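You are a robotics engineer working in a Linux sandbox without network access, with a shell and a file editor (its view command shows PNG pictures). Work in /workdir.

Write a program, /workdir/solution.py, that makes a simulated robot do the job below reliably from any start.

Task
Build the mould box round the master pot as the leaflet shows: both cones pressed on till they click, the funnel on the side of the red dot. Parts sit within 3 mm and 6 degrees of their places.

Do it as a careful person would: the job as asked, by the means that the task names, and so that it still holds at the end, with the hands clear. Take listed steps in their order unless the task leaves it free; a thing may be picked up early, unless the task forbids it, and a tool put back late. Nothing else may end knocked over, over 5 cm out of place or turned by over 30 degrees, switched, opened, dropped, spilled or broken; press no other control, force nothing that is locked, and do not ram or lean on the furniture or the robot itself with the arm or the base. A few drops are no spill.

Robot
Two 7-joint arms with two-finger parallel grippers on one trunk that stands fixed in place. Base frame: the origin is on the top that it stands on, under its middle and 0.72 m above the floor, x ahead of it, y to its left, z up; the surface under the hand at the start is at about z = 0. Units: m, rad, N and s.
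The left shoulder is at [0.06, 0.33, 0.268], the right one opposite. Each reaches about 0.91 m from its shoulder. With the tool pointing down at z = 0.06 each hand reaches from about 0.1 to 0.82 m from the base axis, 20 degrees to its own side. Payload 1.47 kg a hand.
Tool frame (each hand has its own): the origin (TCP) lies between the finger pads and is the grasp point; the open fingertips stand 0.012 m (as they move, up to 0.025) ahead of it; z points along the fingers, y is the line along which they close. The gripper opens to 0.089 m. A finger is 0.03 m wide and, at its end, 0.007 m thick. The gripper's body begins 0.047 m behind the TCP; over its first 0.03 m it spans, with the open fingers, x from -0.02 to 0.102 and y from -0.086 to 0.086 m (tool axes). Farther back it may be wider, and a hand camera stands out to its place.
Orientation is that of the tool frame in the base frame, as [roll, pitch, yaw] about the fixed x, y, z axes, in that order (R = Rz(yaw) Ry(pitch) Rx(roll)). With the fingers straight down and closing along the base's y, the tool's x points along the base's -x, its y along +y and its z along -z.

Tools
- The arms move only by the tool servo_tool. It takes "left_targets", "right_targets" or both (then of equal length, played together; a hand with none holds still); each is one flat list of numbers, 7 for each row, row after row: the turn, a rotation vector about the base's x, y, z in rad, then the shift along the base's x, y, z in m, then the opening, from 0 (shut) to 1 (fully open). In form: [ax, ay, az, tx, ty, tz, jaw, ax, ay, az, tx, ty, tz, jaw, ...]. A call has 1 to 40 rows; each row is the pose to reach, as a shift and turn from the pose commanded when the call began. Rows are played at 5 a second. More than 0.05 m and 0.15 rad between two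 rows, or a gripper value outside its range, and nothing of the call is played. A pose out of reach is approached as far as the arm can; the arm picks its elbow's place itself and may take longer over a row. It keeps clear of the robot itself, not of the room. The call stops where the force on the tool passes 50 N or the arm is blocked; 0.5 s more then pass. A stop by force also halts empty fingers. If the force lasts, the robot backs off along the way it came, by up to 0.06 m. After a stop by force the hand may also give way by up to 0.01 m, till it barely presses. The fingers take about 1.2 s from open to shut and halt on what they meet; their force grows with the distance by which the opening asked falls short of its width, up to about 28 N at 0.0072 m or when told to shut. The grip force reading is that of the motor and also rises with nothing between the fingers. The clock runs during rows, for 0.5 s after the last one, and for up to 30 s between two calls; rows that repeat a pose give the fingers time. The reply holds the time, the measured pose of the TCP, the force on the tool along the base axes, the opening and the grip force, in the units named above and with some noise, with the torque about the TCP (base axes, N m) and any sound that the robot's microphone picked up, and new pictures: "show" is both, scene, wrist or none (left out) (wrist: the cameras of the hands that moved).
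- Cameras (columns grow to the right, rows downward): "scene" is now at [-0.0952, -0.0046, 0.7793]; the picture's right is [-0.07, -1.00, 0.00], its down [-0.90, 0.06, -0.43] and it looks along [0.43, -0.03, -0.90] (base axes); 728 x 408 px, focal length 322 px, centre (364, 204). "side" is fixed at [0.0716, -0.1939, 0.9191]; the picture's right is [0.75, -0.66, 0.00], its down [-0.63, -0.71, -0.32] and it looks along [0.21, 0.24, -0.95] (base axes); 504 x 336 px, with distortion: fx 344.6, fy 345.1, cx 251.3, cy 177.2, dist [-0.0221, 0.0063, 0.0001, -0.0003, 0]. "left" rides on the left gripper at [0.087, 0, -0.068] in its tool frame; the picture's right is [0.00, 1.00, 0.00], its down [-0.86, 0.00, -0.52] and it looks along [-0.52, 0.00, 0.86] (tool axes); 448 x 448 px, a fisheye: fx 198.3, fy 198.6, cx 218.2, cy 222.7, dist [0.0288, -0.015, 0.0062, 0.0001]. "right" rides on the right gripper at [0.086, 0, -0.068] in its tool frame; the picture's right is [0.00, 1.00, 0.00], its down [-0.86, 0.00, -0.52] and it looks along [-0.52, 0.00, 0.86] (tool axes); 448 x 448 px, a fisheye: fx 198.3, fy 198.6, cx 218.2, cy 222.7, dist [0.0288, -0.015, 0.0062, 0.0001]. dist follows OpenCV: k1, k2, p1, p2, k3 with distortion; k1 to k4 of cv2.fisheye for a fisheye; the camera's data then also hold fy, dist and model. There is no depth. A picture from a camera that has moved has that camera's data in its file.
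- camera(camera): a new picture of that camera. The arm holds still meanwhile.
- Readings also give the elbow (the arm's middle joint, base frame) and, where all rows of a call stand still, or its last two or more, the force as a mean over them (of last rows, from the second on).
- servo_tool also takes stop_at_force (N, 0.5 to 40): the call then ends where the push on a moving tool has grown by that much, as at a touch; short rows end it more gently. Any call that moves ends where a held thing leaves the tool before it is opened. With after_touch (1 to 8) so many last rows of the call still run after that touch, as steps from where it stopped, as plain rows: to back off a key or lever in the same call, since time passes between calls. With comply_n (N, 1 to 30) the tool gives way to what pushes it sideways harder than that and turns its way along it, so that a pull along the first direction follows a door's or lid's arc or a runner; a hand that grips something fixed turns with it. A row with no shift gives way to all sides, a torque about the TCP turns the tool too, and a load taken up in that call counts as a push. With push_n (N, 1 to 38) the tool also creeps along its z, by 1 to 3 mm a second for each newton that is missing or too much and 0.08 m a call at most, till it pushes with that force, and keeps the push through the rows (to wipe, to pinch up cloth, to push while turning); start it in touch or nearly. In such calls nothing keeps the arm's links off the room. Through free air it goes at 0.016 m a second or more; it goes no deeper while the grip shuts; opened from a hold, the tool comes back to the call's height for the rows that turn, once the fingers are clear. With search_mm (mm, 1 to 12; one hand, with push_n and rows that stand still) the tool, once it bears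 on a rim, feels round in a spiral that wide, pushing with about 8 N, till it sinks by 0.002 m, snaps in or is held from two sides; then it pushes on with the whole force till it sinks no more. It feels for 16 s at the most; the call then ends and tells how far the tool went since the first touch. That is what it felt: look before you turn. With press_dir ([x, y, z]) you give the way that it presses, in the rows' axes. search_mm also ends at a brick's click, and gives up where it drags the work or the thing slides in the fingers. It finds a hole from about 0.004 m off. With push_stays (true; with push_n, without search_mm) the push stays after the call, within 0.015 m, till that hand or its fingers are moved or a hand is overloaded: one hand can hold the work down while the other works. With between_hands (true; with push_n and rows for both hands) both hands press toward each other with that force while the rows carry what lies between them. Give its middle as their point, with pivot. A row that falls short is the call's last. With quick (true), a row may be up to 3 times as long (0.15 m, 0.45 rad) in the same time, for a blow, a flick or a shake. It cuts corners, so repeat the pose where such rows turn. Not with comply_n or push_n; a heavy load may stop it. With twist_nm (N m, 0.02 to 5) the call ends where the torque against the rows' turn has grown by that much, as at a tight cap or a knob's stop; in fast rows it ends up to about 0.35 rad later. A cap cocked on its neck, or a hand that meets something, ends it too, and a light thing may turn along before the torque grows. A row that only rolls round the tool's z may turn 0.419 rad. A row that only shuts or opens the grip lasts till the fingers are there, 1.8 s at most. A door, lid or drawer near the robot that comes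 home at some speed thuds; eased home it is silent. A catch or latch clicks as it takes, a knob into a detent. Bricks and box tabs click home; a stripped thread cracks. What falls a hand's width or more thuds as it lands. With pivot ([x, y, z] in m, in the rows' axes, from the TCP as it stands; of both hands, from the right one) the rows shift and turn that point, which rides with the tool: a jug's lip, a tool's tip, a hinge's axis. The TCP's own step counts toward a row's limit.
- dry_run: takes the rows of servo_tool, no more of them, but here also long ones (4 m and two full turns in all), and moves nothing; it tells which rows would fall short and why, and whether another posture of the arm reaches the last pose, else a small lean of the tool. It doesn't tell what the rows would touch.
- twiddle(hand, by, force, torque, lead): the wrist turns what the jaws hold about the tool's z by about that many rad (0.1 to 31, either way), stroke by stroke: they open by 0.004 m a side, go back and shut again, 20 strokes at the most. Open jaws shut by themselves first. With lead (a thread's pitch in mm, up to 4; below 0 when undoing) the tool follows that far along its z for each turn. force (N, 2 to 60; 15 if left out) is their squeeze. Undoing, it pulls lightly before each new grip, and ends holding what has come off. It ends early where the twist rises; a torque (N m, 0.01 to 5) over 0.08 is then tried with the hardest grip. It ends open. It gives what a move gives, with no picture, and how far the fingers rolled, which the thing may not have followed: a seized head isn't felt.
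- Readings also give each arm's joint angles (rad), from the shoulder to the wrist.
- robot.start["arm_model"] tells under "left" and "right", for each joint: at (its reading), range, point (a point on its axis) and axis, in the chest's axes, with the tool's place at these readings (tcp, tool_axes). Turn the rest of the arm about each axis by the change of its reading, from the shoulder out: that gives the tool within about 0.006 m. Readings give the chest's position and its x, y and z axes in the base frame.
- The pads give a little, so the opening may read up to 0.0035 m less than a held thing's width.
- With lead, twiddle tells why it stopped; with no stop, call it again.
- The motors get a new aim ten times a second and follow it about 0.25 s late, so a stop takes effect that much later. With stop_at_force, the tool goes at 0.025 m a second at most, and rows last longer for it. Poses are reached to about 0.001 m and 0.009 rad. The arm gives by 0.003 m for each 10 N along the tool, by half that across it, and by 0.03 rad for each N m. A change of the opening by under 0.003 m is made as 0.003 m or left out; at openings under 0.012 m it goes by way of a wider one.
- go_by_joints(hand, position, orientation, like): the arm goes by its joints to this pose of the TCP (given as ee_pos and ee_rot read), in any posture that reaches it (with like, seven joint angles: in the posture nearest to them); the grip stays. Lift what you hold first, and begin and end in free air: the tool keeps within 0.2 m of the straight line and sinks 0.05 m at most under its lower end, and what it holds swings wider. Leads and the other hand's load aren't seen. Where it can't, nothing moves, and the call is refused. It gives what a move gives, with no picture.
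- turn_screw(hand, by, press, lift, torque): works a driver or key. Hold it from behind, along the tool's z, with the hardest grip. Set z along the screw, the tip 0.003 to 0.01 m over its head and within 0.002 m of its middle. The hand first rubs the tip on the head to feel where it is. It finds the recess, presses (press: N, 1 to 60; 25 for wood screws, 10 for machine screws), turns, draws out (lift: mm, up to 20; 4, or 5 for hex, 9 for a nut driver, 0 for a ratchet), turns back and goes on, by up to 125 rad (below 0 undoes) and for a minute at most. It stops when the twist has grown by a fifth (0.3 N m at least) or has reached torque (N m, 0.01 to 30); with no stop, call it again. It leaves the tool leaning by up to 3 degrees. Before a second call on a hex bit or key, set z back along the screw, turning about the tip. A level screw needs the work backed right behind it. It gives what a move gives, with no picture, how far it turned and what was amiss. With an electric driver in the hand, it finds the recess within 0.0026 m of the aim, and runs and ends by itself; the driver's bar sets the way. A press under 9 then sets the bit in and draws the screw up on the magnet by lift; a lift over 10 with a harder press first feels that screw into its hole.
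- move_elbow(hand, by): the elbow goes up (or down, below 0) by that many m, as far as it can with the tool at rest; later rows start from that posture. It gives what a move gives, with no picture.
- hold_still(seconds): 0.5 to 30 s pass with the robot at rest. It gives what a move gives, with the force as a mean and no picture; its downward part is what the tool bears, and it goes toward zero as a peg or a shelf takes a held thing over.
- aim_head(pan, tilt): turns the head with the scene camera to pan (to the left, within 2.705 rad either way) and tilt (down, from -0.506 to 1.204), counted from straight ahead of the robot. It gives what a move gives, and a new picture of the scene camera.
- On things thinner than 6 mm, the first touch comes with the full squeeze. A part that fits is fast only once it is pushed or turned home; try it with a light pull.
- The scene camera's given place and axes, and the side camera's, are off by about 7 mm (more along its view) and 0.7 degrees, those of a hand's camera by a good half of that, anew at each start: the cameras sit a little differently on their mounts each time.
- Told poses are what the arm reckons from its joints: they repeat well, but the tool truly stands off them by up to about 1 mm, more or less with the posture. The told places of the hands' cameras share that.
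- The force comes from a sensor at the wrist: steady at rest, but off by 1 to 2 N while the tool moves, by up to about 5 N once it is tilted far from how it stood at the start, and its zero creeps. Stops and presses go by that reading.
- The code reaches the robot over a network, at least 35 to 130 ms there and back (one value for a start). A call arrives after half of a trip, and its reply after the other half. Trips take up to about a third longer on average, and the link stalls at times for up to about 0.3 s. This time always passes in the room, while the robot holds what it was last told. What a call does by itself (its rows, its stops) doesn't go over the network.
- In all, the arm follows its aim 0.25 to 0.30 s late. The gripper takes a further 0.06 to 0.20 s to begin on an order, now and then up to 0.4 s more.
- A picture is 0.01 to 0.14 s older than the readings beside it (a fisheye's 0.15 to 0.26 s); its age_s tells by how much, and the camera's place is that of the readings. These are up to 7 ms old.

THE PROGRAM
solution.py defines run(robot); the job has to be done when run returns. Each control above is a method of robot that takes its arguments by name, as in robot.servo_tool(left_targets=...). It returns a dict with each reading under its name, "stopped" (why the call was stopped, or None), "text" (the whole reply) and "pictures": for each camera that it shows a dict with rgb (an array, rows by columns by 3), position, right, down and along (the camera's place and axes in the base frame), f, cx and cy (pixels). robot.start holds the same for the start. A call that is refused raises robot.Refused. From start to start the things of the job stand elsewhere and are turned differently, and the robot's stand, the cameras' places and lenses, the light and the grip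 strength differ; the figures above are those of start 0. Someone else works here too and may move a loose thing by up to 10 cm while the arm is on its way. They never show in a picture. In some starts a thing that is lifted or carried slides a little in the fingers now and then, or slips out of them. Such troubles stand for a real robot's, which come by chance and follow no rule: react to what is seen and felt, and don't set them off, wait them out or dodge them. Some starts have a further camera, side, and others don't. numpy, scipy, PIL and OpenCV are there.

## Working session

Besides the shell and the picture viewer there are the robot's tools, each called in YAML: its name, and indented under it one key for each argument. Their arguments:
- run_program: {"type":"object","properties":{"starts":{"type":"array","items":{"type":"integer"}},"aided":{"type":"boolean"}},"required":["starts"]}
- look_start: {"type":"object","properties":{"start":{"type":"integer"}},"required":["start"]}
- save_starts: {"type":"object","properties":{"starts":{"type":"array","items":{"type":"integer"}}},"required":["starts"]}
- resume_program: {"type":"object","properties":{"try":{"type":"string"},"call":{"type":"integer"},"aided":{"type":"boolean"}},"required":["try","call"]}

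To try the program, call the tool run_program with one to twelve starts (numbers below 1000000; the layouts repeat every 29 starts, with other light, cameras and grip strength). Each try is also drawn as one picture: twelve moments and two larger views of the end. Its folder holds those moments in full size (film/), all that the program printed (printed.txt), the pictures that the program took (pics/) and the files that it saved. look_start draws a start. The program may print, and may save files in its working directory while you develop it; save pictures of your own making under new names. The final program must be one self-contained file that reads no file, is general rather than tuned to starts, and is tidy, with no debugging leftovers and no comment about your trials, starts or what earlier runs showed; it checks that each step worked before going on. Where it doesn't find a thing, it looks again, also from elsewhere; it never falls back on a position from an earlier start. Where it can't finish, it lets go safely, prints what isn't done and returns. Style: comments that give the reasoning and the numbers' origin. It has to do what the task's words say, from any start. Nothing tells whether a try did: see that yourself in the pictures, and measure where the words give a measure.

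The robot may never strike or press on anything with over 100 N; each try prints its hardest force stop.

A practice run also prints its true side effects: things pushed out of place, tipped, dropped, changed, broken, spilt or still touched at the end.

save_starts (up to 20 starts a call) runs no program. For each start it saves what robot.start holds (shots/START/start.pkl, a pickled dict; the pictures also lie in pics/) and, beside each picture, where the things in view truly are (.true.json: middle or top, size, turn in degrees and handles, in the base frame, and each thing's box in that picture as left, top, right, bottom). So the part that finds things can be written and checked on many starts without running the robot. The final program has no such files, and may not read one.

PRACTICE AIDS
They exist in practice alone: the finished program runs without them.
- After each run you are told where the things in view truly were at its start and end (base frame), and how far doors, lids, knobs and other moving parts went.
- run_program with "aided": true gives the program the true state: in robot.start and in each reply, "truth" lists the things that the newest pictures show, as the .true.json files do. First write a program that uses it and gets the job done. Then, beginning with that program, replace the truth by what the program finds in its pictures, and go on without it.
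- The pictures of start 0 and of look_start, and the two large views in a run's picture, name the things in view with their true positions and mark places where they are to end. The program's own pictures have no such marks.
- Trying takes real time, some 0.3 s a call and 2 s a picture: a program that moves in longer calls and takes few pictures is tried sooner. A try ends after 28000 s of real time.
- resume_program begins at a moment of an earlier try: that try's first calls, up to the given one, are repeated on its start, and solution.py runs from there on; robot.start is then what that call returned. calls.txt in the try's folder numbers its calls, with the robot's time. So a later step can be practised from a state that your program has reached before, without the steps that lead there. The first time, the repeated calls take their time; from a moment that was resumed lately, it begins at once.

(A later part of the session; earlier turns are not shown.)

```bash
cd /workdir && grep -n -B12 -A22 "blocked" runs/059_start166/log.txt | cut -c1-230; sed -n 330,644p src/d_hands.py
```

```text
176-[387 502s]    dry: left hand would fall short: row 16, 17, 18, 19, 20 (row 16: the arm would meet the other arm; short by 0.026 m and 0.0 rad; no clear posture reaches t
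177-[387 502s] park left [-0.002 -0.611  0.003  2.293 -0.002  1.459  0.   ]
178-[389 508s] park right [-0.002 -0.611  0.003  2.293 -0.002  1.459  0.002]
179-[391 513s] no plan: refused 8
180-[391 513s]    596 picks
181-[392 513s]    dry: left hand would fall short: row 26, 27, 28, 29, 30, 31, 32, 33, 34, 35 (row 26: the arm would meet the other arm; short by 0.022 m and 0.052 rad; no c
182-[393 513s]    dry: left hand would fall short: row 22, 23, 24, 25, 26, 27, 28, 29, 30, 31, 32 (row 22: the arm would meet the other arm; short by 0.029 m and 0.0 rad; no
183-[394 513s]    dry: left hand would fall short: row 29, 30, 31, 32, 33, 34, 35, 36 (row 29: the arm would meet the other arm; short by 0.006 m and 0.0 rad; no clear postu
184-[395 513s]    dry: left hand would fall short: row 17, 18, 19, 20, 21, 22 (row 17: the arm would meet the other arm; short by 0.02 m and 0.0 rad; no clear posture reache
185-[396 513s]    dry: left hand would fall short: row 11, 12, 13, 14, 15, 16, 17, 18, 19, 20, 21 (row 11: the arm would meet the other arm; short by 0.024 m and 0.035 rad; 
186-[396 513s] park left [ 0.    -0.611  0.003  2.293 -0.002  1.459 -0.002]
187-[400 528s] plan right pick [ 168 -260   40] h-90 t45 open 50 place [ 424 -261   40] h-75 t45 refused 1
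188:[401 536s]    reply: stopped in row 31 (right hand): the arm was blocked (arm near the robot's body); the commanded pose is now the measured one {}
189:[401 536s] TROUBLE the right arm did not get there (stopped in row 31 (right hand): the arm was blocked (arm near the robot's body); the commanded pose is now the measured one)
190-[404 537s] map  ; all: BFHP
191-[404 537s]    14 picks
192-[405 537s]    dry: right hand would fall short: row 22, 23, 24, 25, 26 (row 22: the arm would meet the robot's body; short by 0.028 m and 0.0 rad; another posture of the
193-[406 537s]    dry: right hand would fall short: row 8, 9, 10, 11, 12 (row 8: the arm would meet the robot's body; short by 0.028 m and 0.0 rad; another posture of the ar
194-[407 537s]    dry: right hand would fall short: row 11, 12, 13, 14, 15, 16, 17 (row 11: the arm would meet the robot's body; short by 0.007 m and 0.0 rad; another postur
195-[408 537s]    dry: right hand would fall short: row 25, 26, 27, 28 (row 25: the arm would meet the robot's body; short by 0.028 m and 0.0 rad; another posture of the arm
196-[409 537s]    dry: right hand would fall short: row 23, 24, 25, 26, 27 (row 23: the arm would meet the robot's body; short by 0.028 m and 0.0 rad; another posture of the
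197-[411 547s] park right [ 0.276 -0.627 -0.195  2.292 -0.115  1.468  0.134]
198-[414 553s]    dry: left hand would fall short: row 21, 22, 23, 24, 25, 26, 27, 28, 29, 30, 31, 32, 33, 34 (row 21: the arm would meet the other arm; short by 0.029 m and
199-[415 553s]    dry: left hand would fall short: row 18, 19, 20, 21, 22, 23 (row 18: the arm would meet the other arm; short by 0.024 m and 0.0 rad; no clear posture reach
200-[416 553s]    dry: left hand would fall short: row 27, 28, 29, 30, 31, 32, 33, 34, 35, 36 (row 27: the arm would meet the other arm; short by 0.028 m and 0.052 rad; no c
201-[417 553s]    dry: left hand would fall short: row 16, 17, 18, 19, 20 (row 16: the arm would meet the other arm; short by 0.026 m and 0.0 rad; no clear posture reaches t
202-[417 553s] no plan: refused 8
203-[417 553s]    596 picks
204-[418 553s]    dry: left hand would fall short: row 26, 27, 28, 29, 30, 31, 32, 33, 34, 35 (row 26: the arm would meet the other arm; short by 0.022 m and 0.052 rad; no c
205-[419 553s]    dry: left hand would fall short: row 22, 23, 24, 25, 26, 27, 28, 29, 30, 31, 32 (row 22: the arm would meet the other arm; short by 0.029 m and 0.0 rad; no
206-[420 553s]    dry: left hand would fall short: row 29, 30, 31, 32, 33, 34, 35, 36 (row 29: the arm would meet the other arm; short by 0.008 m and 0.0 rad; no clear postu
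207-[421 553s]    dry: left hand would fall short: row 17, 18, 19, 20, 21, 22 (row 17: the arm would meet the other arm; short by 0.02 m and 0.0 rad; no clear posture reache
208-[422 553s]    dry: left hand would fall short: row 11, 12, 13, 14, 15, 16, 17, 18, 19, 20, 21 (row 11: the arm would meet the other arm; short by 0.025 m and 0.052 rad; 
209-[422 553s] park left [ 0.    -0.613  0.002  2.295  0.     1.459  0.002]
210-[425 568s]    dry: right hand would fall short: row 18, 19 (row 18: the arm would meet the robot's body; short by 0.056 m and 0.0 rad; another posture of the arm reaches
211-[426 568s]    dry: right hand would fall short: row 25, 26, 27 (row 25: the arm would meet the robot's body; short by 0.026 m and 0.0 rad; another posture of the arm rea
            if thing.grade == SURE:
                return thing
            arm = self.go_over(thing.centre, height + more)
            view, centre = self.look(arm), thing.centre
            # The look has renewed the map; a fallen part is not to be mixed up with its twin.
            near = [other for other in bench.of(shape) if other.grade < SURE
                    or shape not in bench.tumbled and norm(other.centre - view.eye) < 0.22]
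            if not near:
                raise Trouble("it is no longer where it was")
            thing = min(near, key=lambda other: norm(other.centre - centre))
            if shape in bench.tumbled and unit(view.eye - thing.centre)[2] > 0.9:
                break
        if thing.grade < SURE:
            sides = self.look_round([arm, self.other(arm)], thing.centre, height + 0.02)
            self.make_out(thing, [view, *sides], seats)
            trace_view(self, view)  #DBG
        return thing

    def make_out(self, thing, views, seats):
        """Find how a thing lies, be it in any way at all, from several pictures."""
        bench, shape, seen = self.bench, thing.shape, {}
        for view in views:
            line_of_sight = unit(thing.centre - view.eye)
            near = [blob for blob in bench.blobs(view, shape)
                    if norm(np.cross(blob - view.eye, line_of_sight)).min() < 0.6 * shape.radius + 0.015]
            if near:
                seen[view] = np.vstack(near)
        likely = [*seats, *bench.free_slots(shape), *([thing.pose] if thing.grade == FITTED else [])]
        likely = [pose for pose in likely if norm(carry(pose, colour_centre(shape)) - thing.centre) < 0.08]
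        if len(seen) > 1:
            fit = identify_tumbled(list(seen), list(seen.values()), shape, likely, bench.round_about(shape))
            trace_fit("tumbled", fit)  #DBG
            thing.pose, thing.grade = (fit.pose, SURE) if fit.merit > POOR_FIT else (thing.pose, GLIMPSED)
        elif thing.grade == FITTED:     # in a cramped place, the view from above has to do
            thing.grade = SURE
        if thing.grade < SURE:
            self.mirages.append(thing.centre)
            bench.loose.remove(thing)
            raise Trouble("it could not be made out")
        bench.loose = [other for other in bench.loose if other.shape is not shape or other.grade > GLIMPSED
                       or norm(other.centre - thing.centre) > shape.radius]
        bench.tumbled.discard(shape)


# --------------------------------------------------------------------------- taking and carrying

class Hands(Finder):
    """Takes parts, carries them, and puts them down."""

    def __init__(self, robot):
        super().__init__(robot)
        self.failed = []        # the tool poses of grasps that came to nothing
        self.handled = None     # the shape that the fingers have been at in this attempt

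    def room_for(self, grasp, thing):
        """The crowding of a grasp, with the fingers open and shut.  One that has failed twice is given up."""
        bench = self.bench
        failures = sum((apart(grasp.tool, tool) < (0.006, 0.2)).all() for tool in self.failed)
        cost = bench.crowding(grasp.tool, grasp.opening, bench.things()) if failures < 2 else np.inf
        if cost < np.inf and bench.crowding(grasp.tool, grasp.width, bench.things(without=thing)) == np.inf:
            return np.inf
        return cost + 2 * failures

    def options(self, thing, goals, anyhow):
        """(cost, arm, grasp, the tool's pose at a goal), the best first.  Without goals, a hand-over follows."""
        bench, others = self.bench, self.bench.things(without=thing)
        # A long part may lie across the gap between plate and rack.
        floors = {bench.floor_under(point) for point in (thing.centre, *carry(thing.pose, thing.shape.box[0]))}
        picks = [(grasp.cost + room + self.effort(arm, grasp.tool), arm, grasp)
                 for floor in floors for grasp in grasps(thing.shape, thing.pose, floor, anyhow)
                 for room in [self.room_for(grasp, thing)] if room < np.inf for arm in self.arms]
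        picks.sort(key=lambda pick: pick[0])
        trace(f"   {len(picks)} picks")  #DBG
        if not goals:
            return ((cost, arm, grasp, None) for cost, arm, grasp in picks[:200]
                    if any(takeovers(thing.shape, inverse(thing.pose) @ grasp.tool, grasp.width)))
        options, rooms = [], {}
        for (cost, arm, grasp), goal in itertools.product(picks[:80], goals):
            place = goal @ inverse(thing.pose) @ grasp.tool
            key = arm, np.round(place, 3).tobytes()
            if key not in rooms:        # from below, the camera would not see the seat
                opening = opening_to_leave(thing.shape, grasp.width)
                rooms[key] = np.inf if place[2, 0] < -0.5 else bench.crowding(place, opening, others)
                rooms[key] += arm.strain(place) if rooms[key] < np.inf else 0
            if rooms[key] < np.inf:
                options.append((cost + rooms[key] + 0.1 * apart(grasp.tool, place)[1], arm, grasp, place))
        return sorted(options, key=lambda option: option[0])

    def plan(self, thing, goals, anyhow):
        """The best way to take a thing: the arm, the grasp, and the path to above it; or None.

        The robot is asked about the whole errand, as the way to one pose decides the posture
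        in which the arm goes on to the next.
        """
        things, others = self.bench.things(), self.bench.things(without=thing)
        refused = []
        for _, arm, grasp, place in self.options(thing, goals, anyhow):
            ends = [tool for tool in (grasp.tool, place) if tool is not None]
            # Near a pose that was refused, only an easier one is worth asking about.
            if (any(other is arm and (apart(pose, tool) < (0.015, 0.25)).all() and arm.strain(tool) > strain - 0.2
                    for other, pose, strain in refused for tool in ends)
                    or not all(self.forearm_has_room(tool, arm.posture(tool)) for tool in ends)):
                continue
            self.make_way(arm)
            above = backed(grasp.tool, HOVER)
            dip = line(above, grasp.tool), line(grasp.tool, raised(above, 0.04))
            free = all(self.bench.crowding(backed(grasp.tool, back), grasp.opening, things) < np.inf
                       for back in (0.01, 0.025, HOVER))
            path = free and self.way_to(arm, above, grasp.opening, things, *dip)
            if path and (place is None or any(
                    arm.reaches(path, *dip, onward, line(onward[-1], place))
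                    for onward in self.routes(arm, dip[1][-1], raised(place, HOVER), grasp.width,
                                              Load(thing.shape, inverse(grasp.tool) @ thing.pose, 0), others))):
                trace(f"plan {arm.name} pick {show(grasp.tool)} open {grasp.opening * 1000:.0f} place {show(place)} refused {len(refused)}")  #DBG
                return arm, grasp, path
            pose = place if path else grasp.tool
            refused.append((arm, pose, arm.strain(pose)))
            if len(refused) > 60:
                break
        trace(f"no plan: refused {len(refused)}")  #DBG
        return None

    def take(self, thing, goals, anyhow=False):
        """Pick a thing up in a way that suits one of the goal poses; returns the arm, or None if there is none."""
        plan = self.plan(thing, goals, anyhow)
        if not plan:
            return None
        arm, grasp, path = plan
        arm.jaw = grasp.opening / FULL_OPENING
        self.failed.append(grasp.tool)      # till it has worked
        if not self.approach(arm, path, grasp.tool):
            raise Trouble("the forearm has no room")
        tool = self.failed[-1] = self.refine(arm, thing) @ grasp.tool
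        thing.grade, self.handled = GLIMPSED, thing.shape       # a grasp that fails may move it
        arm.move(backed(tool, HOVER))
        self.close_on(arm, thing, grasp._replace(tool=tool), backed(tool, 3 * MM))
        self.failed.pop()
        arm.move(backed(arm.pose, 0.04), 0.015)
        return arm

    def refine(self, arm, thing):
        """Measure a thing from just above its grasp; returns the correction of its pose."""
        view, shape, before = arm.look(), thing.shape, thing.pose
        if shape in WALLS:      # in the rack it may lean a little
            freedom = dict(shift=(0.003, 0.003, 0.001 if lies(before) else 0.0003), turn=(0.02, 0.003, 0.02),
                           axes=before[:3, :3])
        else:
            freedom = dict(shift=(0.003, 0.003, 0), turn=(0, 0, 0.01))
        fit = fit_free([view], shape, before, reaches=[7, 4, 3, 2 if shape in WALLS else 3],
                       others=self.bench.round_about(shape, without=thing), **freedom)
        trace_fit("found", fit)  #DBG
        if fit.merit < FAIR_FIT or fit.count < 12:
            thing.grade = GLIMPSED
        thing.pose = fit.pose
        self.bench.survey(view)
        if thing.grade < SURE or thing not in self.bench.loose or apart(fit.pose, before)[1] > 1:
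            raise Trouble("it is not as it was")
        return fit.pose @ inverse(before)

    def close_on(self, arm, thing, grasp, near):
        """Feel the way to a grasp, by way of a pose near it, and shut the fingers on the thing.

        The force reading is off by up to 2 N on the move, so 3 N is the lightest sure touch.
        """
        if not arm.feel(near, 4, 5 * MM):
            arm.settle(near)
            arm.feel(grasp.tool, 3)
        if apart(arm.pose, grasp.tool)[0] > 3 * MM:     # any shorter, and the pads only nip a small part
            raise Trouble("the fingers touched something on the way to it")
        arm.grip(0)
        trace(f"gripped {arm.opening * 1000:.1f} of {grasp.width * 1000:.0f}; off {np.round((arm.pose - grasp.tool)[:3, 3] * 1000, 1)} F {arm.reading('force')}")  #DBG
        # The pads give by up to 3.5 mm, and a cone that is taken askew turns straight.
        least = (15 * MM if thing.shape is CONE else grasp.width) - 4.5 * MM
        if not least < arm.opening < grasp.width + 2.5 * MM:
            arm.grip(grasp.opening)
            raise Trouble("the fingers did not close on it")
        held = inverse(arm.pose) @ thing.pose
        held[1, 3] -= carry(inverse(arm.pose), grasp.tool[:3, 3])[1]      # the fingers centre what they take
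        arm.load = Load(thing.shape, held, arm.opening)
        self.bench.loose = [other for other in self.bench.loose if other is not thing]

    def bring(self, arm, goals, hover, costs=0):
        """Carry the load to above the best of its goal poses, which is returned."""
        tools = [goal @ inverse(arm.load.held) for goal in goals]
        return goals[self.go_to_best([arm], tools, hover, opening_to_leave(arm.load.shape, arm.opening), costs)[1]]

    def let_go(self, arm, pose):
        """Leave the load at a pose and rise from it; returns it as a loose thing."""
        thing, arm.load = Loose(arm.load.shape, pose), None
        self.bench.loose.append(thing)
        arm.grip(opening_to_leave(thing.shape, arm.opening))
        arm.move(backed(arm.pose, 0.025), 0.01)
        arm.move(raised(arm.pose, HOVER - 0.025))
        return thing

    def put_down(self, arm, goals, costs=0):
        """Set the load down gently at one of some poses."""
        goal = self.bring(arm, goals, 0.02, costs)
        arm.feel(raised(goal @ inverse(arm.load.held), -2 * MM), 2, 2 * MM)
        trace("put down", np.round((arm.pose @ arm.load.held - goal)[:3, 3] * 1000, 1))  #DBG
        self.let_go(arm, goal)
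        self.look(arm)

    def free_spot(self, shape, pose, without=None):
        """A part's pose, at each heading, where the table has the most room and both arms reach well."""
        bench, centre = self.bench, carry(pose, colour_centre(shape))
        points = np.vstack([carry(place, other.skin[::3]) for other, place in bench.things(without)])
        spots = grid_on((0, bench.plate[1, 3], 0), level(0), level(np.pi / 2), ((0.16, 0.5), (-0.38, 0.1)), 0.02)
        spots = spots[norm(spots - centre) > 0.03]
        room = np.minimum(cKDTree(points[:, :2]).query(spots[:, :2])[0], shape.radius + 0.06)
        target = spots[(room - 0.1 * norm(spots - (0.33, 0, 0))).argmax()]
        pose = shifted(pose, target - (*centre[:2], carry(pose, shape.ridges[:, 0])[:, 2].min()))
        return [turned(pose, UP * heading, target) for heading in HEADINGS]

    def move_aside(self, thing):
        """Put a thing that can't be taken properly where, and turned so, that it can."""
        poses = self.free_spot(thing.shape, thing.pose, thing)
        others = self.bench.things(without=thing)
        costs = [min((grasp.cost + self.bench.crowding(grasp.tool, grasp.opening, others)
                      + min(arm.strain(grasp.tool) for arm in self.arms)
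                      for grasp in grasps(thing.shape, pose, 0) if grasp.tool[:3, 0] @ pose[:3, 2] > -0.7),
                     default=0) for pose in poses]
        goals = [pose for pose, cost in zip(poses, costs) if cost <= min(costs) + 1]
        arm = self.take(thing, goals, anyhow=True)
        if arm:
            self.put_down(arm, goals)
        return bool(arm)

    def touch(self, point, onward, others):
        """Lay the shut fingertips on a point, so that a shift onward clears some things; returns the arm."""
        tools, costs = [], []
        for heading, (tilt, pad) in itertools.product(HEADINGS, FINGERTIPS):
            tools.append(tool_pose(point + UP * 3 * MM, heading, tilt * DEG) @ frame((-pad * MM, 0, -tip_ahead(0))))
            costs.append(tilt / 30 + abs(pad) / 15 + self.bench.crowding(shifted(tools[-1], onward), 0, others))
        arm, k = self.go_to_best(self.arms, tools, 0.04, 0, costs)
        arm.feel(raised(tools[k], -8 * MM), 2, MM)
        trace("TOUCH", arm.name, show(tools[k]), np.round((arm.pose - tools[k])[:3, 3] * 1000, 1), arm.reading("force"))  #DBG
        return arm

    def drag(self, thing):
        """Draw a thing that can't be taken 5 cm out into the open, under the fingertips."""
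        others, skin = self.bench.things(without=thing), carry(thing.pose, thing.shape.skin)
        points = np.vstack([carry(place, other.skin) for other, place in others])
        obstacles = cKDTree(points[points[:, 2] > skin[:, 2].min() + 3 * MM])

        def room(shift):
            return sum(obstacles.query(skin + share * shift)[0].min() for share in (0.25, 0.5, 1))

        shift = max((0.05 * level(heading) for heading in HEADINGS),
                    key=lambda shift: room(shift) - 0.2 * norm(thing.centre + shift - MEETING))
        if room(shift) < room(0) + 5 * MM:
            raise Trouble("no way to take it was found")
        top = skin[skin[:, 2] > skin[:, 2].max() - MM]
        arm = self.touch(top[norm(top - top.mean(0)).argmin()], shift, others)
        thing.pose, thing.grade, self.handled = shifted(thing.pose, shift), GLIMPSED, thing.shape
        self.bench.tumbled.add(thing.shape)
        arm.play(line(arm.pose, shifted(arm.pose, shift), 5 * MM), push_n=4, press_dir=[0, 0, -1])
        trace("DRAGGED", np.round(shift * 1000), arm.reading("force"))  #DBG
        arm.aim = None      # the push has changed the commanded pose
        arm.move(raised(arm.pose, HOVER))
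        arm.grip(FULL_OPENING)
        self.look(arm)

    def meetings(self, giver, goals):
        """(the giver's pose, the part's pose, the taker's grasp in the part's frame), the best first."""
        taker, (shape, held, width), things = self.other(giver), giver.load, self.bench.things()
        takes = []
        for grasp in itertools.islice(takeovers(shape, inverse(held), width), 12):
            opening = opening_to_leave(shape, grasp.width)
            takes.append((grasp.cost + min(taker.strain(goal @ grasp.tool)
                                           + self.bench.crowding(goal @ grasp.tool, opening, things)
                                           for goal in goals), grasp))
        options = []
        for heading, tilt, roll in itertools.product(HEADINGS, (0, 45, 90), (0, 45, -45, 90, -90)):
            giving = tool_pose(MEETING, heading, tilt * DEG) @ frame(turn=(roll * DEG, 0, 0))
            strain = giver.strain(giving)
            if (strain > 2 or giving[1, 2] * giver.side > 0.1
                    or not self.is_clear(giver, giving, width, giver.load, things)):
                continue
            for cost, grasp in takes:       # each hand comes from its own side, and not from below
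                taking = giving @ held @ grasp.tool
                if taking[1, 2] * taker.side < 0.1 and taking[2, 2] < 0.2:
                    cost += strain + taker.strain(taking) + giving[2, 2] + taking[2, 2]
                    options.append((cost, giving, giving @ held, grasp))
        return [option[1:] for option in sorted(options, key=lambda option: option[0]) if option[0] < np.inf]

    def hand_over(self, giver, goals):
        """Pass the load to the other hand, which takes it the right way up; returns that arm."""
        taker, shape, things = self.other(giver), giver.load.shape, self.bench.things()
        for giving, pose, grasp in self.meetings(giver, goals)[:24]:
            path = self.way_to(giver, giving, giver.opening, things)
            if not path:
                continue
            giver.follow(path)
            self.call_up(taker)
            before = pose @ raised(grasp.tool, 0.08)
            path = self.way_to(taker, before, grasp.opening, [*things, (shape, pose)], line(before, pose @ grasp.tool))
            if path:
                break
        else:
            raise Trouble("the hands can't meet")
        trace("meeting", show(giving), show(pose @ grasp.tool))  #DBG
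        taker.jaw = grasp.opening / FULL_OPENING
        taker.follow(path)
        fit = fit_free([giver.look(), taker.look()], shape, pose, 0.003, 0.05, [10, 6, 4, 3])
        trace_fit("handed", fit)  #DBG
        pose = fit.pose if fit.merit > FAIR_FIT and apart(fit.pose, pose)[1] < 1 else pose
        taker.move(pose @ raised(grasp.tool, 0.05))
        self.close_on(taker, Loose(shape, pose), grasp._replace(tool=pose @ grasp.tool),
                      pose @ raised(grasp.tool, 3 * MM))
        giver.load = None
        giver.grip(giver.opening + SPARE)
        giver.move(giver.pose @ spot(z=-0.05), 0.01)
        giver.move(giver.pose @ spot(z=-0.05))
        return taker
```

```bash
cd /workdir && cat src/e_job.py
```

```text
# --------------------------------------------------------------------------- the job

GROOVE_FLOOR = 4 * MM
BRIDGE_SEAT = 72 * MM       # groove floor + the short walls' notches (76) - the bridge's feet (8)

# A step of the leaflet: the part, its poses in the plate's frame (any one will do), and the
# height above them at which it would first touch if it missed its seat.
Step = namedtuple("Step", "name shape seats entry")


def either_way(pose):
    return [pose, pose @ spot(yaw=np.pi)]


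STEPS = [Step("the first cone", CONE, all_round(PEGS[0]), 8 * MM),
         Step("the second cone", CONE, all_round(PEGS[1]), 8 * MM),
         Step("the pot", POT, all_round(spot(z=PLATE_TOP)), 11 * MM),
         Step("the first long wall", LONG_WALL, either_way(spot(0, 44 * MM, GROOVE_FLOOR)), 12 * MM),
         Step("the second long wall", LONG_WALL, either_way(spot(0, -44 * MM, GROOVE_FLOOR)), 12 * MM),
         Step("the first short wall", SHORT_WALL, either_way(spot(53 * MM, 0, GROOVE_FLOOR, np.pi / 2)), 84 * MM),
         Step("the second short wall", SHORT_WALL, either_way(spot(-53 * MM, 0, GROOVE_FLOOR, np.pi / 2)), 84 * MM),
         Step("the bridge", BRIDGE, [spot(z=BRIDGE_SEAT)], 16 * MM),
         Step("the weight pin", PIN, all_round(spot(z=PLATE_TOP + POT.high[2])), 32 * MM),
         Step("the funnel", FUNNEL, all_round(spot(36 * MM, 0, BRIDGE_SEAT + 12 * MM)), 12 * MM)]
PLATE_DOUBT = [0.001] * 3 + [0.003, 0.003, 0.006]       # how far off the arm may place it
MOVES_A_STEP = 12       # looking again, moving aside and trying anew all count

# Where a part that has caught on an edge is tried next, in mm along and across the pads.  Along
# them a part can slide or turn, and the camera sees that least well.
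PECKS = np.array([(0, 0), (-1.5, 0), (1.5, 0), (0, 1.2), (0, -1.2), (-3, 0), (3, 0), (0, 2.4), (0, -2.4)]) * MM
SEATED = 4 * MM         # a part that has come this near to its depth is in; a cone clicks from here


class Misfit(Trouble):
    """The load is not held as it should be, or does not enter its seat."""


def is_at(shape, pose, seat):
    """Within the task's 3 mm and 5 of its 6 degrees; a part that has missed its seat is much farther off.

    Alone in its groove a wall can lean by 3 degrees, till the walls across it hold it upright.
    So for a wall it is enough that both ends of its foot are in place.
    """
    marks = [shape.middle, *([shape.box[0] * (1, 0, 0)] if shape in WALLS else [])]
    offset = min(norm(carry(pose, points) - carry(seat, points)).max() for points in marks)
    turn = norm(pose[:3, 2] - seat[:3, 2]) if shape.spun else apart(pose, seat)[1]
    return offset < 3 * MM and turn < 5 * DEG


def fit_seated(views, shape, seat, others, may_lean):
    """The fit of a part that should be in its seat; a wall that may lean does so about its foot."""
    def leaning(lean):
        return Fit(views, lambda x: [(shape, seat @ frame(x[:3], x[3:] + (lean, 0, 0)))],
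                   [0.001, 0.001, 0.001, 0.04, 0.01, 0.01], [4, 3, 2], others)

    if may_lean and shape in WALLS:
        return max(map(leaning, np.array([0, 2.5, -2.5]) * DEG), key=lambda found: found.merit)
    return fit_free(views, shape, seat, 0.0005, 0.005, [4, 3, 2], others)


class Builder(Hands):
    """The steps of the leaflet."""

    def overviews(self):
        """Pictures of the whole table: from the head as it is, from the head aimed anew, from the hands."""
        yield View(self.link.picture("scene"))
        for pan in (0.0, 0.4):
            yield View(self.link.call("aim_head", pan=pan, tilt=1.1)["pictures"]["scene"])
        for arm in self.arms:
            self.go_to_best([arm], [tool_pose((0.26, 0.1 * arm.side, 0.34), 0)], 0, FULL_OPENING)
            yield arm.look()

    def prepare(self):
        """Map the table and calibrate the hands' cameras."""
        bench = self.bench
        for arm in self.arms:
            # Nothing is known yet, so the hand first comes up and in toward its shoulder.
            drawn_in = arm.shoulder + 0.35 * level(arm.polar(arm.pose)[1]) + UP * 0.09
            risen = raised(arm.pose, drawn_in[2] - arm.pose[2, 3])
            arm.follow(line(arm.pose, risen) + line(risen, shifted(risen, drawn_in - risen[:3, 3])))
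            arm.go_plainly(arm.park)
        for overview in self.overviews():
            plate = find_plate(overview)
            rack = None if plate is None else find_rack(overview, plate)
            if rack is not None:
                bench.plate, bench.rack, bench.leaflet = plate, rack, find_leaflet(overview, plate)
                if bench.leaflet is not None:
                    break
        if bench.rack is None:
            raise Trouble("the plate and the rack of walls were not found")
        trace("scene", show(bench.plate), show(bench.rack), show(bench.leaflet))  #DBG
        bench.loose = [Loose(shape, bench.rack @ slot, SURE) for shape, slot in RACK_SLOTS]
        views, plates = zip(*(self.calibrate(arm) for arm in self.arms))
        views, plate = sum(views, []), between(*plates, 0.5)
        # The overview is off by up to 2 cm; the plate, now measured, tells by how much.
        shift = frame(plate[:3, 3] - bench.plate[:3, 3])
        overview.pose, bench.plate, bench.rack = shift @ overview.pose, plate, shift @ bench.rack
        if bench.leaflet is not None:
            bench.leaflet = shift @ bench.leaflet
        self.measure_rack(views)
        for view in (overview, *views):
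            bench.survey(view)
        trace_view(self, view)  #DBG

    def calibrate(self, arm):
        """Find the camera's true mount from three sides of the plate; returns the views and the plate.

        The mount is told to about 5 mm and half a degree, the plate is known to 2 cm so far.
        """
        for height in (0.19, 0.22):
            views = self.look_round([arm], self.bench.plate[:3, 3], height)
            guess = next((plate for plate in map(find_plate, views) if plate is not None), self.bench.plate)
            fit = Fit(views, lambda x: [(PLATE, guess @ spot(x[0], x[1], 0, x[2]))],
                      [0.02, 0.02, 0.1, 0.005, 0.005, 0.008, 0.008, 0.008, 0.008], [14, 10, 6, 4, 3, 2, 2],
                      [(BOSS, guess)], lambda x: HAND_CAMERA @ frame(x[3:6], x[6:]))
            trace(f"calibrated {arm.name} {len(views)}", show(fit.pose), np.round(fit.x * 1000, 1), f"{fit.merit:.2f}")  #DBG
            if len(views) > 1 and fit.merit > GOOD_FIT:
                arm.mount = fit.lens(fit.x)
                return views, fit.pose
        raise Trouble(f"the {arm.name} hand's camera does not make out the plate")

    def measure_rack(self, views):
        """Place the rack by its four walls, in the pictures that were taken of the plate."""
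        bench = self.bench

        def rack(x):
            return bench.rack @ spot(x[0], x[1], 0, x[2])

        fit = Fit(views, lambda x: [(shape, rack(x) @ slot) for shape, slot in RACK_SLOTS],
                  [0.01, 0.01, 0.05], [10, 7, 4, 3, 2], [(RACK, bench.rack)])
        bench.rack = rack(fit.x)
        bench.loose = [Loose(shape, bench.rack @ slot, SURE) for shape, slot in RACK_SLOTS]
        trace("rack", show(bench.rack), f"{fit.merit:.2f}")  #DBG

    def measure_load(self, arm, view):
        """The fit of the held part.

        One picture hardly tells a slide up or down from a shift sideways, so a slide is only
        believed where it is too large for an error of the grasp, yet within the pads' length.
        """
        shape, tool = arm.load.shape, arm.pose
        guess, axes = tool @ arm.load.held, tool[:3, :3]
        middle = carry(guess, shape.middle)

        def layout(x):
            return [(shape, shifted(turned(guess, axes @ x[3:6], middle), axes @ x[:3] - UP * x[6]))]

        # A wall is seen edge on, which hardly shows a turn between the pads: none is assumed.
        depth, pitch = (0.0002, 0.01) if shape.spun else (0.0015, 0.002 if shape in WALLS else 0.03)
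        fit = Fit([view], layout, [0.0005, 0.001, depth / 4, 0.004, pitch, 0.01, 0.008], [14, 9, 6, 4, 3])
        if 3 * MM < abs(fit.x[6]) < 25 * MM and fit.merit > POOR_FIT:
            trace_fit("SLID", fit)  #DBG
            arm.load = arm.load._replace(held=inverse(tool) @ fit.pose)
            return fit
        return Fit([view], layout, [0.003, 0.001, depth, 0.004, pitch, 0.01, 1e-6], [8, 6, 4, 3])

    def sight(self, arm, goal):
        """One picture of the load and the box: the tool pose that puts the load at a goal."""
        bench, view = self.bench, arm.look()
        load = self.measure_load(arm, view)
        trace_fit("held", load)  #DBG
        if load.merit < (POOR_FIT if arm.load.shape.spun else FAIR_FIT):
            raise Misfit("it has shifted in the fingers")
        if apart(goal, bench.plate)[0] > PLATE.radius:      # from the rack, the plate is no guide
            return goal @ inverse(load.pose) @ arm.pose
        # Walls that may still lean are no use for finding the box; they only count as cover.
        parts, braced = bench.on_plate(), bench.braced
        box = [(PLATE, np.eye(4)), *(part for part in parts if braced and not part[0].spun)]
        others = [(shape, bench.plate @ seat) for shape, seat in parts if shape.spun or not braced]
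        plate = Fit([view], lambda x: [(part, bench.plate @ frame(x[:3], x[3:]) @ seat) for part, seat in box],
                    PLATE_DOUBT, [4, 3, 2], [*others, (arm.load.shape, load.pose)])
        trace_fit("plate", plate)  #DBG
        return plate.pose @ inverse(bench.plate) @ goal @ inverse(load.pose) @ arm.pose

    def lower(self, arm, aim, entry):
        """Feel the way down to a tool pose, from just above the first touch."""
        # The arm stops 0.3 s late, which at the usual pace is 4.5 mm, or 15 N more.  That would turn
        # a slender part between the pads, so those creep past the rim of their hole.
        if arm.load.shape in (PIN, FUNNEL) and arm.feel(raised(aim, entry - 4 * MM), 5, 0.5 * MM):
            return
        for force in (3, 10):       # a wall's groove is tight and may need the firmer push
            if arm.pose[2, 3] > aim[2, 3] + SEATED:
                arm.feel(raised(aim, -6 * MM), force)
                trace(f"DEPTH {NAMES[arm.load.shape]} {force} N {np.round((arm.pose - aim)[:3, 3] * 1000, 1)}")  #DBG

    def insert(self, arm, goals, entry, pecks=PECKS):
        """Let the load down into a seat, trying round about where it catches; returns the seat."""
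        goal = self.bring(arm, goals, entry + 16 * MM)
        above = raised(self.sight(arm, goal), entry + 4 * MM)
        if arm.feel(above, 3, 5 * MM) and arm.feel(above, 5):       # once may be the sensor's error
            trace("EARLY", np.round((arm.pose - above)[:3, 3] * 1000, 1))  #DBG
            raise Misfit("it hangs lower than it seems to")
        for along, across in pecks:
            tool = self.sight(arm, goal)
            aim = shifted(tool, along * np.cross(tool[:3, 1], UP) + across * tool[:3, 1])
            arm.settle(raised(aim, entry + 3 * MM))
            self.lower(arm, aim, entry)
            height = arm.pose[2, 3] - aim[2, 3]
            if height <= SEATED:
                return goal
            trace(f"CAUGHT {NAMES[arm.load.shape]} {np.round((arm.pose - tool)[:3, 3] * 1000, 1)}")  #DBG
            arm.move(raised(arm.pose, max(entry - height, 0) + 4 * MM), 0.01)
            if height > entry + 5 * MM:
                raise Misfit("it hangs lower than it seems to")
        raise Misfit("it would not go in")

    def regrip(self, arm, planned):
        """Stand a wall on the table and loosen the fingers: it settles level, at a known height."""
        arm.feel(backed(arm.pose, 0.03), 15, 5 * MM)
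        shape, _, width = arm.load
        goal = self.bring(arm, self.free_spot(shape, np.eye(4)), 0.03)
        arm.feel(raised(goal @ inverse(planned), -2 * MM), 8)
        trace("regrip", np.round((arm.pose - goal @ inverse(planned))[:3, 3] * 1000, 1))  #DBG
        thing, arm.load = Loose(shape, arm.pose @ planned), None
        self.bench.loose.append(thing)
        arm.grip(width + 4 * MM)
        thing.pose[2, 3] = 0
        tool = thing.pose @ inverse(planned)
        self.close_on(arm, thing, Grasp(0, tool, width, width + SPARE), raised(tool, MM))
        arm.move(backed(arm.pose, 0.03), 0.015)

    def build_in(self, arm, goals, entry):
        """Insert the load.  A wall that won't go in soon has most likely turned in the fingers."""
        planned = arm.load.held
        for _ in range(2 * (arm.load.shape in WALLS)):
            try:
                return self.insert(arm, goals, entry, PECKS[:5])
            except Misfit:
                trace("TROUBLE misfit", __import__("sys").exc_info()[1])  #DBG
                self.regrip(arm, planned)
        return self.insert(arm, goals, entry)

    def press_home(self, arm):
        """Push harder till a click; tells if it came.  A push fit takes 30 N at most, the arm gives 0.3 mm a newton."""
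        for force in (15, 20, 28):
            if not self.link.clicked:
                arm.play(line(arm.pose, raised(arm.pose, -force * 0.5 * MM), 2 * MM), stop_at_force=force)
                trace("press", force, self.link.clicked, arm.reading("force"))  #DBG
        return self.link.clicked

    def press_again(self):
        """Something has knocked a cone loose: press on those that are built in, till one clicks."""
        bench = self.bench
        for shape, seat in bench.built.values():
            if shape is CONE and self.link.popped:
                with contextlib.suppress(Trouble):
                    arm = self.touch(carry(bench.plate @ seat, UP * CONE.high[2]), np.zeros(3), bench.things())
                    self.press_home(arm)
                    arm.move(raised(arm.pose, HOVER))
        if self.link.popped:
            print("A cone was heard to come loose, and could not be made to click again.")
        self.link.clicked = self.link.popped = False

    def leave_in(self, arm, seat):
        """Let go of the load in its seat, and see that it has stayed there; returns it."""
        thing = self.let_go(arm, seat)
        views = [arm.look()]
        if thing.shape in WALLS:        # seen edge on, a wall with one end up on the rim looks seated
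            with contextlib.suppress(Trouble):
                aside = [shifted(arm.pose, side * 0.06 * seat[:3, 1] + UP * more)
                         for more in (0, 0.03) for side in (1, -1)]
                views.append(self.go_to_best([arm], aside, 0, arm.opening)[0].look())
        fit = fit_seated(views, thing.shape, seat, self.bench.things(without=thing), may_lean=True)
        trace_fit("seated", fit)  #DBG
        trace("   foot", np.round((carry(inverse(seat) @ fit.pose, thing.shape.box[0] * (1, 0, 0)) - thing.shape.box[0] * (1, 0, 0)).ravel() * 1000, 1), len(views))  #DBG
        if fit.merit < FAIR_FIT or not is_at(thing.shape, fit.pose, seat):
            raise Trouble("it is not seen in its place")
        thing.grade = SURE
        return thing

    def fetch(self, thing, goals):
        """The arm that holds a thing ready for a goal, or None if it had to be put elsewhere first."""
        shape = thing.shape
        if shape is CONE and lies(thing.pose):
            # The gripper can't get level so near the plate.  Set down on the boss and leaning
            # by about 20 degrees, the cone rights itself.
            top = self.bench.plate @ spot(z=BOSS_TOP)
            goals = [top @ resting(CONE, lean, heading) for heading in HEADINGS for lean in (16, 20, 24)]
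            arm = self.take(thing, goals)
            if arm:
                return self.put_down(arm, goals)
        else:
            arm = self.take(thing, goals)
            if arm:
                return arm
        usual = shape is CONE or shape not in WALLS and off_rest(shape, thing.pose) < 25
        giver = None if usual else self.take(thing, [], anyhow=True)
        if giver and shape is BRIDGE:       # which end has the funnel's hole only shows well from above
            spots = self.free_spot(shape, np.eye(4))
            return self.put_down(self.hand_over(giver, spots), spots)
        if giver:
            return self.hand_over(giver, goals)
        if not self.move_aside(thing):
            thing.grade, self.failed = GLIMPSED, []     # for want of others, the same grasps get a new try
            if not self.clear_round(thing):
                self.drag(thing)
        return None

    def clear_round(self, thing):
        """Move away the nearest of the kit's parts that may keep the fingers from a thing; tells if it did."""
        def gap(other):
            return norm(other.centre - thing.centre) - other.shape.radius - thing.shape.radius

        others = [other for other in self.bench.loose
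                  if other is not thing and other.shape not in (HOLDER, *WALLS) and gap(other) < 0.06]
        return bool(others) and self.move_aside(self.examine(min(others, key=gap), []))

    def advance(self, number):
        """Do the next thing that a step needs, as things are now."""
        bench, step = self.bench, STEPS[number]
        goals = [bench.plate @ seat for seat in step.seats]

        def is_home():
            return (any(is_at(step.shape, thing.pose, goal) for goal in goals)
                    and (step.shape is not CONE or self.link.clicked))

        self.handled = None
        if self.link.popped and step.shape is not CONE:
            self.press_again()
        thing = self.examine(self.locate(step.shape), goals[:2])
        buried = any(later > number and shape is not step.shape for later, (shape, _) in bench.built.items())
        if buried and not is_home():
            raise Trouble("it is out of place under later parts")
        arm = None if is_home() else self.fetch(thing, goals)
        if arm and self.link.popped and step.shape is not CONE:     # a wall would bar the way to the cone
            raise Trouble("a cone has come loose")
        if arm:
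            seat = self.build_in(arm, goals, step.entry)
            if step.shape is CONE and not self.press_home(arm):
                raise Trouble("it did not click")
            thing = self.leave_in(arm, seat)
        if thing in bench.loose and thing.grade == SURE and is_home():
            bench.loose.remove(thing)
            bench.built[number] = step.shape, step.seats[0]
            bench.tumbled.discard(step.shape)
            self.link.clicked = False

    def recover(self):
        """Empty the hands, lift them clear, and look at what has happened.

        A part that has slipped is first looked for right below the hand.
        """
        bench = self.bench
        if self.handled:
            bench.tumbled.add(self.handled)
        for arm in sorted(self.arms, key=lambda arm: bool(arm.load)):
            load, arm.load = arm.load, None
            if load and arm.opening > 3 * MM:
                arm.load = load._replace(width=arm.opening)
                self.set_aside(arm)
            elif load:
                below = arm.pose[:3, 3] * (1, 1, 0)
                bench.loose.append(Loose(load.shape, shifted(resting(load.shape, RESTS[load.shape][0], 0), below)))
                arm.feel(backed(arm.pose, max(0.02, 0.16 - arm.pose[2, 3])), 8, 5 * MM)
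                self.look(arm)
            elif not arm.is_near(arm.park):
                arm.feel(backed(arm.pose, np.clip(0.14 - arm.pose[2, 3], 0, HOVER)), 8, 5 * MM)
                self.look(arm)

    def set_aside(self, arm):
        """Put the load away: a wall into the rack, anything else on the table."""
        shape, held, _ = arm.load
        if arm.pose[2, 3] < 0.2:
            arm.feel(backed(arm.pose, 0.04), 15, 5 * MM)
        slots = [pose for slot in self.bench.free_slots(shape) for pose in either_way(slot)]
        if slots:
            with contextlib.suppress(Trouble):
                self.leave_in(arm, self.insert(arm, slots, 12 * MM))
        if arm.load:
            # The lower its middle, the less it can tumble.  Where the fingers reach lower, it falls 8 mm.
            goals = [raised(goal, fall) for tilt in range(-30, 61, 5) for fall in (0, 8 * MM)
                     for goal in self.free_spot(shape, tool_pose((0, 0, 0), 0, tilt * DEG) @ held)]
            self.put_down(arm, goals, [carry(goal, shape.middle)[2] / MM for goal in goals])

    @property
    def missing(self):
        return [number for number in range(len(STEPS)) if number not in self.bench.built]

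    def complete(self, number):
        """Work at a step till its part is seen in its seat, or an earlier one is found out of its own."""
        step, problem = STEPS[number], "its part did not stay in its seat"
        trace("=====", step.name)  #DBG
        self.failed, self.mirages = [], []
        for _ in range(MOVES_A_STEP):
            try:
                if any(arm.load for arm in self.arms):
                    self.recover()
                self.advance(number)
            except MISHAPS as trouble:
                problem = trouble
                trace("TROUBLE", trouble if isinstance(trouble, Trouble) else __import__("traceback").format_exc())  #DBG
                with contextlib.suppress(*MISHAPS):
                    self.recover()
                    if isinstance(trouble, Misfit):     # the fault may lie with what it should go into
                        self.review()
            if self.missing[:1] != [number]:
                checkpoint(self, f"built{number + 1}")  #DBG
                return
        raise Trouble(f"{step.name}: {problem}")

    def review(self):
        """See the box from three sides; any part that has left its seat counts as loose again."""
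        bench = self.bench
        views = self.look_round(self.arms, bench.plate[:3, 3], 0.23)
        things = [(PLATE, np.eye(4)), *bench.built.values()]
        plate = Fit(views, lambda x: [(part, bench.plate @ frame(x[:3], x[3:]) @ seat) for part, seat in things],
                    PLATE_DOUBT, [4, 3, 2]).pose
        for number, (shape, seat) in list(bench.built.items()):
            if views and shape not in (CONE, POT):      # these get boxed in, and are hardly seen
                others = [(other, plate @ place) for other, place in things if place is not seat]
                fit = fit_seated(views, shape, plate @ seat, others, may_lean=not bench.braced)
                trace_fit("final", fit)  #DBG
                if fit.merit < POOR_FIT or not is_at(shape, fit.pose, plate @ seat):
                    trace("TROUBLE review:", STEPS[number].name)  #DBG
                    del bench.built[number]
                    bench.loose.append(Loose(shape, fit.pose))
                    bench.tumbled.add(shape)

    def catch_up(self):
        """Do the first step that is missing, till none is; it may take going back a few times."""
        for _ in range(len(STEPS) + 6):
            if self.missing:
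                self.complete(self.missing[0])

    def withdraw(self):
        """Leave the hands empty and out of the way, whatever has happened."""
        for arm in sorted(self.arms, key=lambda arm: bool(arm.load)):
            with contextlib.suppress(*MISHAPS):
                if arm.load:
                    self.recover()
            with contextlib.suppress(*MISHAPS):
                if arm.load:        # at worst it is set down on whatever lies below
                    arm.feel(raised(arm.pose, -arm.pose[2, 3]), 2, 5 * MM)
                    self.let_go(arm, arm.pose @ arm.load.held)
            with contextlib.suppress(*MISHAPS):
                self.park(arm)


def run(robot):
    """Build the box, look it over, mend what is amiss, and leave the hands clear."""
    builder = Builder(robot)
    try:
        builder.prepare()
        checkpoint(builder, "prepared")  #DBG
        builder.catch_up()
        builder.review()
        builder.catch_up()
    except MISHAPS as trouble:
        print(f"Stopped at {trouble}.")
    finally:
        builder.withdraw()
    missing = [STEPS[number].name for number in builder.missing]
    print(f"Not in place: {', '.join(missing)}." if missing else "The mould box is built.")
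```

```bash
cd /workdir && ./build.sh final && awk 'length>120 {print FILENAME": "FNR": "length}' solution.py; wc -l solution.py; ./build.sh exp/full.py; cat tools/sum.sh; sed -n 1,200p src/a_geometry.py
```

```text
2354 solution.py
#!/bin/bash
# usage: tools/sum.sh 059
cd /workdir; date
for f in runs/$1_start*/log.txt; do echo "${f:5:13} C$(grep -c CAUGHT $f) $(grep -E "TROUBLE|EARLY|WAYOUT|TOUCH|FOREARM|CRASH" $f | sed 's/^[^]]*s\] *//' | cut -c1-60 | sort | uniq -c | tr -s ' ' | tr '\n' ';')"; done | cut -c1-330
grep -H "reply:" runs/$1_*/log.txt | grep -v "snap\|left the tool" | cut -c6-220
"""Build the mould box round the master pot, in the leaflet's order.

    cones -> pot -> long walls -> short walls -> bridge -> weight pin -> funnel

The scene camera gives a rough map.  Everything precise comes from the hand cameras:
the known outlines of the parts are fitted to the edges in their pictures.  Just before
a part is put in, the held part and its seat are measured in one and the same picture,
so errors of the arm and of the camera's mount cancel.  The last millimetres are felt.

Each step is one loop: find the part, look at how it lies, plan a grasp that also suits its
seat, put it in, and see that it sits there.  Whatever goes wrong raises Trouble; the hands
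are then emptied and the loop starts over from what the cameras show.

Poses are 4 x 4 matrices.  Lengths are in metres, except outlines and grasps, which are given
in millimetres.  Figures for the robot come from its description and its arm model; the measures
and colours of the parts come from calibrated pictures of the kit.  Costs have no unit: they
only rank choices, and 1 stands for a mild drawback.
"""
import contextlib
import itertools
from collections import namedtuple

import cv2
import numpy as np
from scipy.ndimage import gaussian_filter1d
from scipy.spatial import cKDTree
from scipy.spatial.transform import Rotation

MM = 1e-3
DEG = np.pi / 180
UP = np.array([0.0, 0.0, 1.0])
FINGERS_DOWN = np.diag([1.0, -1, -1, 1])


# --------------------------------------------------------------------------- poses

def frame(shift=(0, 0, 0), turn=(0, 0, 0)):
    """A pose from a shift and a rotation vector."""
    pose = np.eye(4)
    pose[:3, :3] = cv2.Rodrigues(np.array(turn, float))[0]
    pose[:3, 3] = shift
    return pose


def from_axes(x, y, z, origin):
    return np.vstack([np.column_stack([x, y, z, origin]), (0, 0, 0, 1)])


def spot(x=0.0, y=0.0, z=0.0, yaw=0.0):
    return frame((x, y, z), (0, 0, yaw))


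def inverse(pose):
    return np.linalg.inv(pose)


def carry(pose, points):
    return points @ pose[:3, :3].T + pose[:3, 3]


def shifted(pose, shift):
    return frame(shift) @ pose


def raised(pose, height):
    return shifted(pose, UP * height)


def backed(tool, distance):
    """A tool pose drawn back as steeply upward as the plane between its pads allows."""
    return shifted(tool, unit(UP - tool[2, 1] * tool[:3, 1]) * distance)


def turned(pose, turn, about):
    """The pose turned by a rotation vector (base axes) about a point."""
    return frame(about, turn) @ shifted(pose, -np.asarray(about))


def turn_between(start, end):
    return Rotation.from_matrix(end[:3, :3] @ start[:3, :3].T).as_rotvec()


def norm(vector):
    return np.linalg.norm(vector, axis=-1)


def unit(vector):
    return vector / (norm(vector)[..., None] + 1e-12)


def wrap(angle):
    return (angle + np.pi) % (2 * np.pi) - np.pi


def azimuth(vector):
    return np.arctan2(vector[1], vector[0])


def level(angle):
    return np.array([np.cos(angle), np.sin(angle), 0.0])


def lean_of(pose):
    """The angle between a part's own z axis and the vertical."""
    return np.arccos(np.clip(pose[2, 2], -1, 1))


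def tool_pose(position, heading, tilt=0.0):
    """Fingers down and the camera toward `heading`; a positive tilt lifts the camera's side."""
    return spot(*position, heading) @ frame(turn=(0, -tilt, 0)) @ FINGERS_DOWN


def lean_turn(tool):
    """The rotation vector that has taken a tool's fingers away from straight down."""
    return unit(np.cross(tool[:3, 2], UP)) * np.arccos(np.clip(-tool[2, 2], -1, 1))


def leans(tool):
    return tool[2, 2] > -np.cos(25 * DEG)


def upright(tool):
    return turned(tool, -lean_turn(tool), tool[:3, 3])


def between(start, end, share):
    pose = frame(turn=turn_between(start, end) * share) @ start
    pose[:3, 3] = start[:3, 3] + (end[:3, 3] - start[:3, 3]) * share
    return pose


def apart(first, second):
    """The distance and the angle between two poses."""
    return np.array([norm(first[:3, 3] - second[:3, 3]), norm(turn_between(first, second))])


def box_span(origin, rays, low, high):
    """Where rays enter and leave an axis-aligned box (they miss it if enter > leave)."""
    rays = np.where(np.abs(rays) < 1e-9, 1e-9, rays)
    first, second = (low - origin) / rays, (high - origin) / rays
    return np.minimum(first, second).max(-1), np.maximum(first, second).min(-1)


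# --------------------------------------------------------------------------- shapes

class Shape:
    """An anticlockwise outline in the x-z plane, either extruded along y or spun round z.

    The origin is the middle of the bottom.  `tint` names the colour channel in which
    the shape stands out; `marks` are further edges on its top, as (channel, points,
    tangents, outward directions).
    """

    def __init__(self, half_outline, tint, thickness=None, marks=()):
        half = np.array(half_outline, float) * MM
        self.outline = np.vstack([half, half[::-1] * [-1, 1]])
        self.tint, self.marks, self.spun = tint, marks, thickness is None
        width = half[:, 0].max()
        self.depth = width if self.spun else thickness * MM / 2
        self.low = np.array([-width, -self.depth, half[:, 1].min()])
        self.high = np.array([width, self.depth, half[:, 1].max()])
        self.box = np.array([[self.low, self.high]])
        self.middle = (self.low + self.high) / 2
        self.radius = norm(self.high - self.middle)
        self.sides = np.roll(self.outline, -1, 0) - self.outline
        self.normals = unit(self.sides[:, ::-1] * [1, -1])
        self.ridges = self._spun_ridges(len(half)) if self.spun else self._extruded_ridges()
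        self.skin = self._skin()

    def _spun_ridges(self, count):
        """Points on the outer edges, 2.6 mm apart, as (point, tangent, the two faces' normals)."""
        rows = []
        for i in range(count):
            radius, height = self.outline[i]
            for angle in np.linspace(0, 2 * np.pi, max(12, int(radius * 2400)), endpoint=False):
                out = level(angle)
                faces = [out * n[0] + UP * n[1] for n in (self.normals[i - 1], self.normals[i])]
                if self._convex(i):
                    rows.append([out * radius + UP * height, np.cross(UP, out), *faces])
        return np.array(rows)

    def _extruded_ridges(self):
        """The same for a prism, whose straight edges need a point only every 5 mm."""
        rows, across = [], np.array([0.0, 1.0, 0.0])

        def lift(flat):
            return np.array([flat[0], 0.0, flat[1]])

        for i, corner in enumerate(self.outline):
            side, face = lift(self.sides[i]), lift(self.normals[i])
            for share in spread(norm(side), 5 * MM):
                for sign in (-1, 1):
                    point = lift(corner) + side * share + across * sign * self.depth
                    rows.append([point, unit(side), face, across * sign])
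            if self._convex(i):
                # A wall's ends are only 6 mm wide but tell where it is lengthwise: sample densely.
                for share in spread(2 * self.depth, max(self.depth / 6, 1.2 * MM)):
                    point = lift(corner) + across * (2 * share - 1) * (self.depth - 0.8 * MM)
                    rows.append([point, across, lift(self.normals[i - 1]), face])
        return np.array(rows)
```

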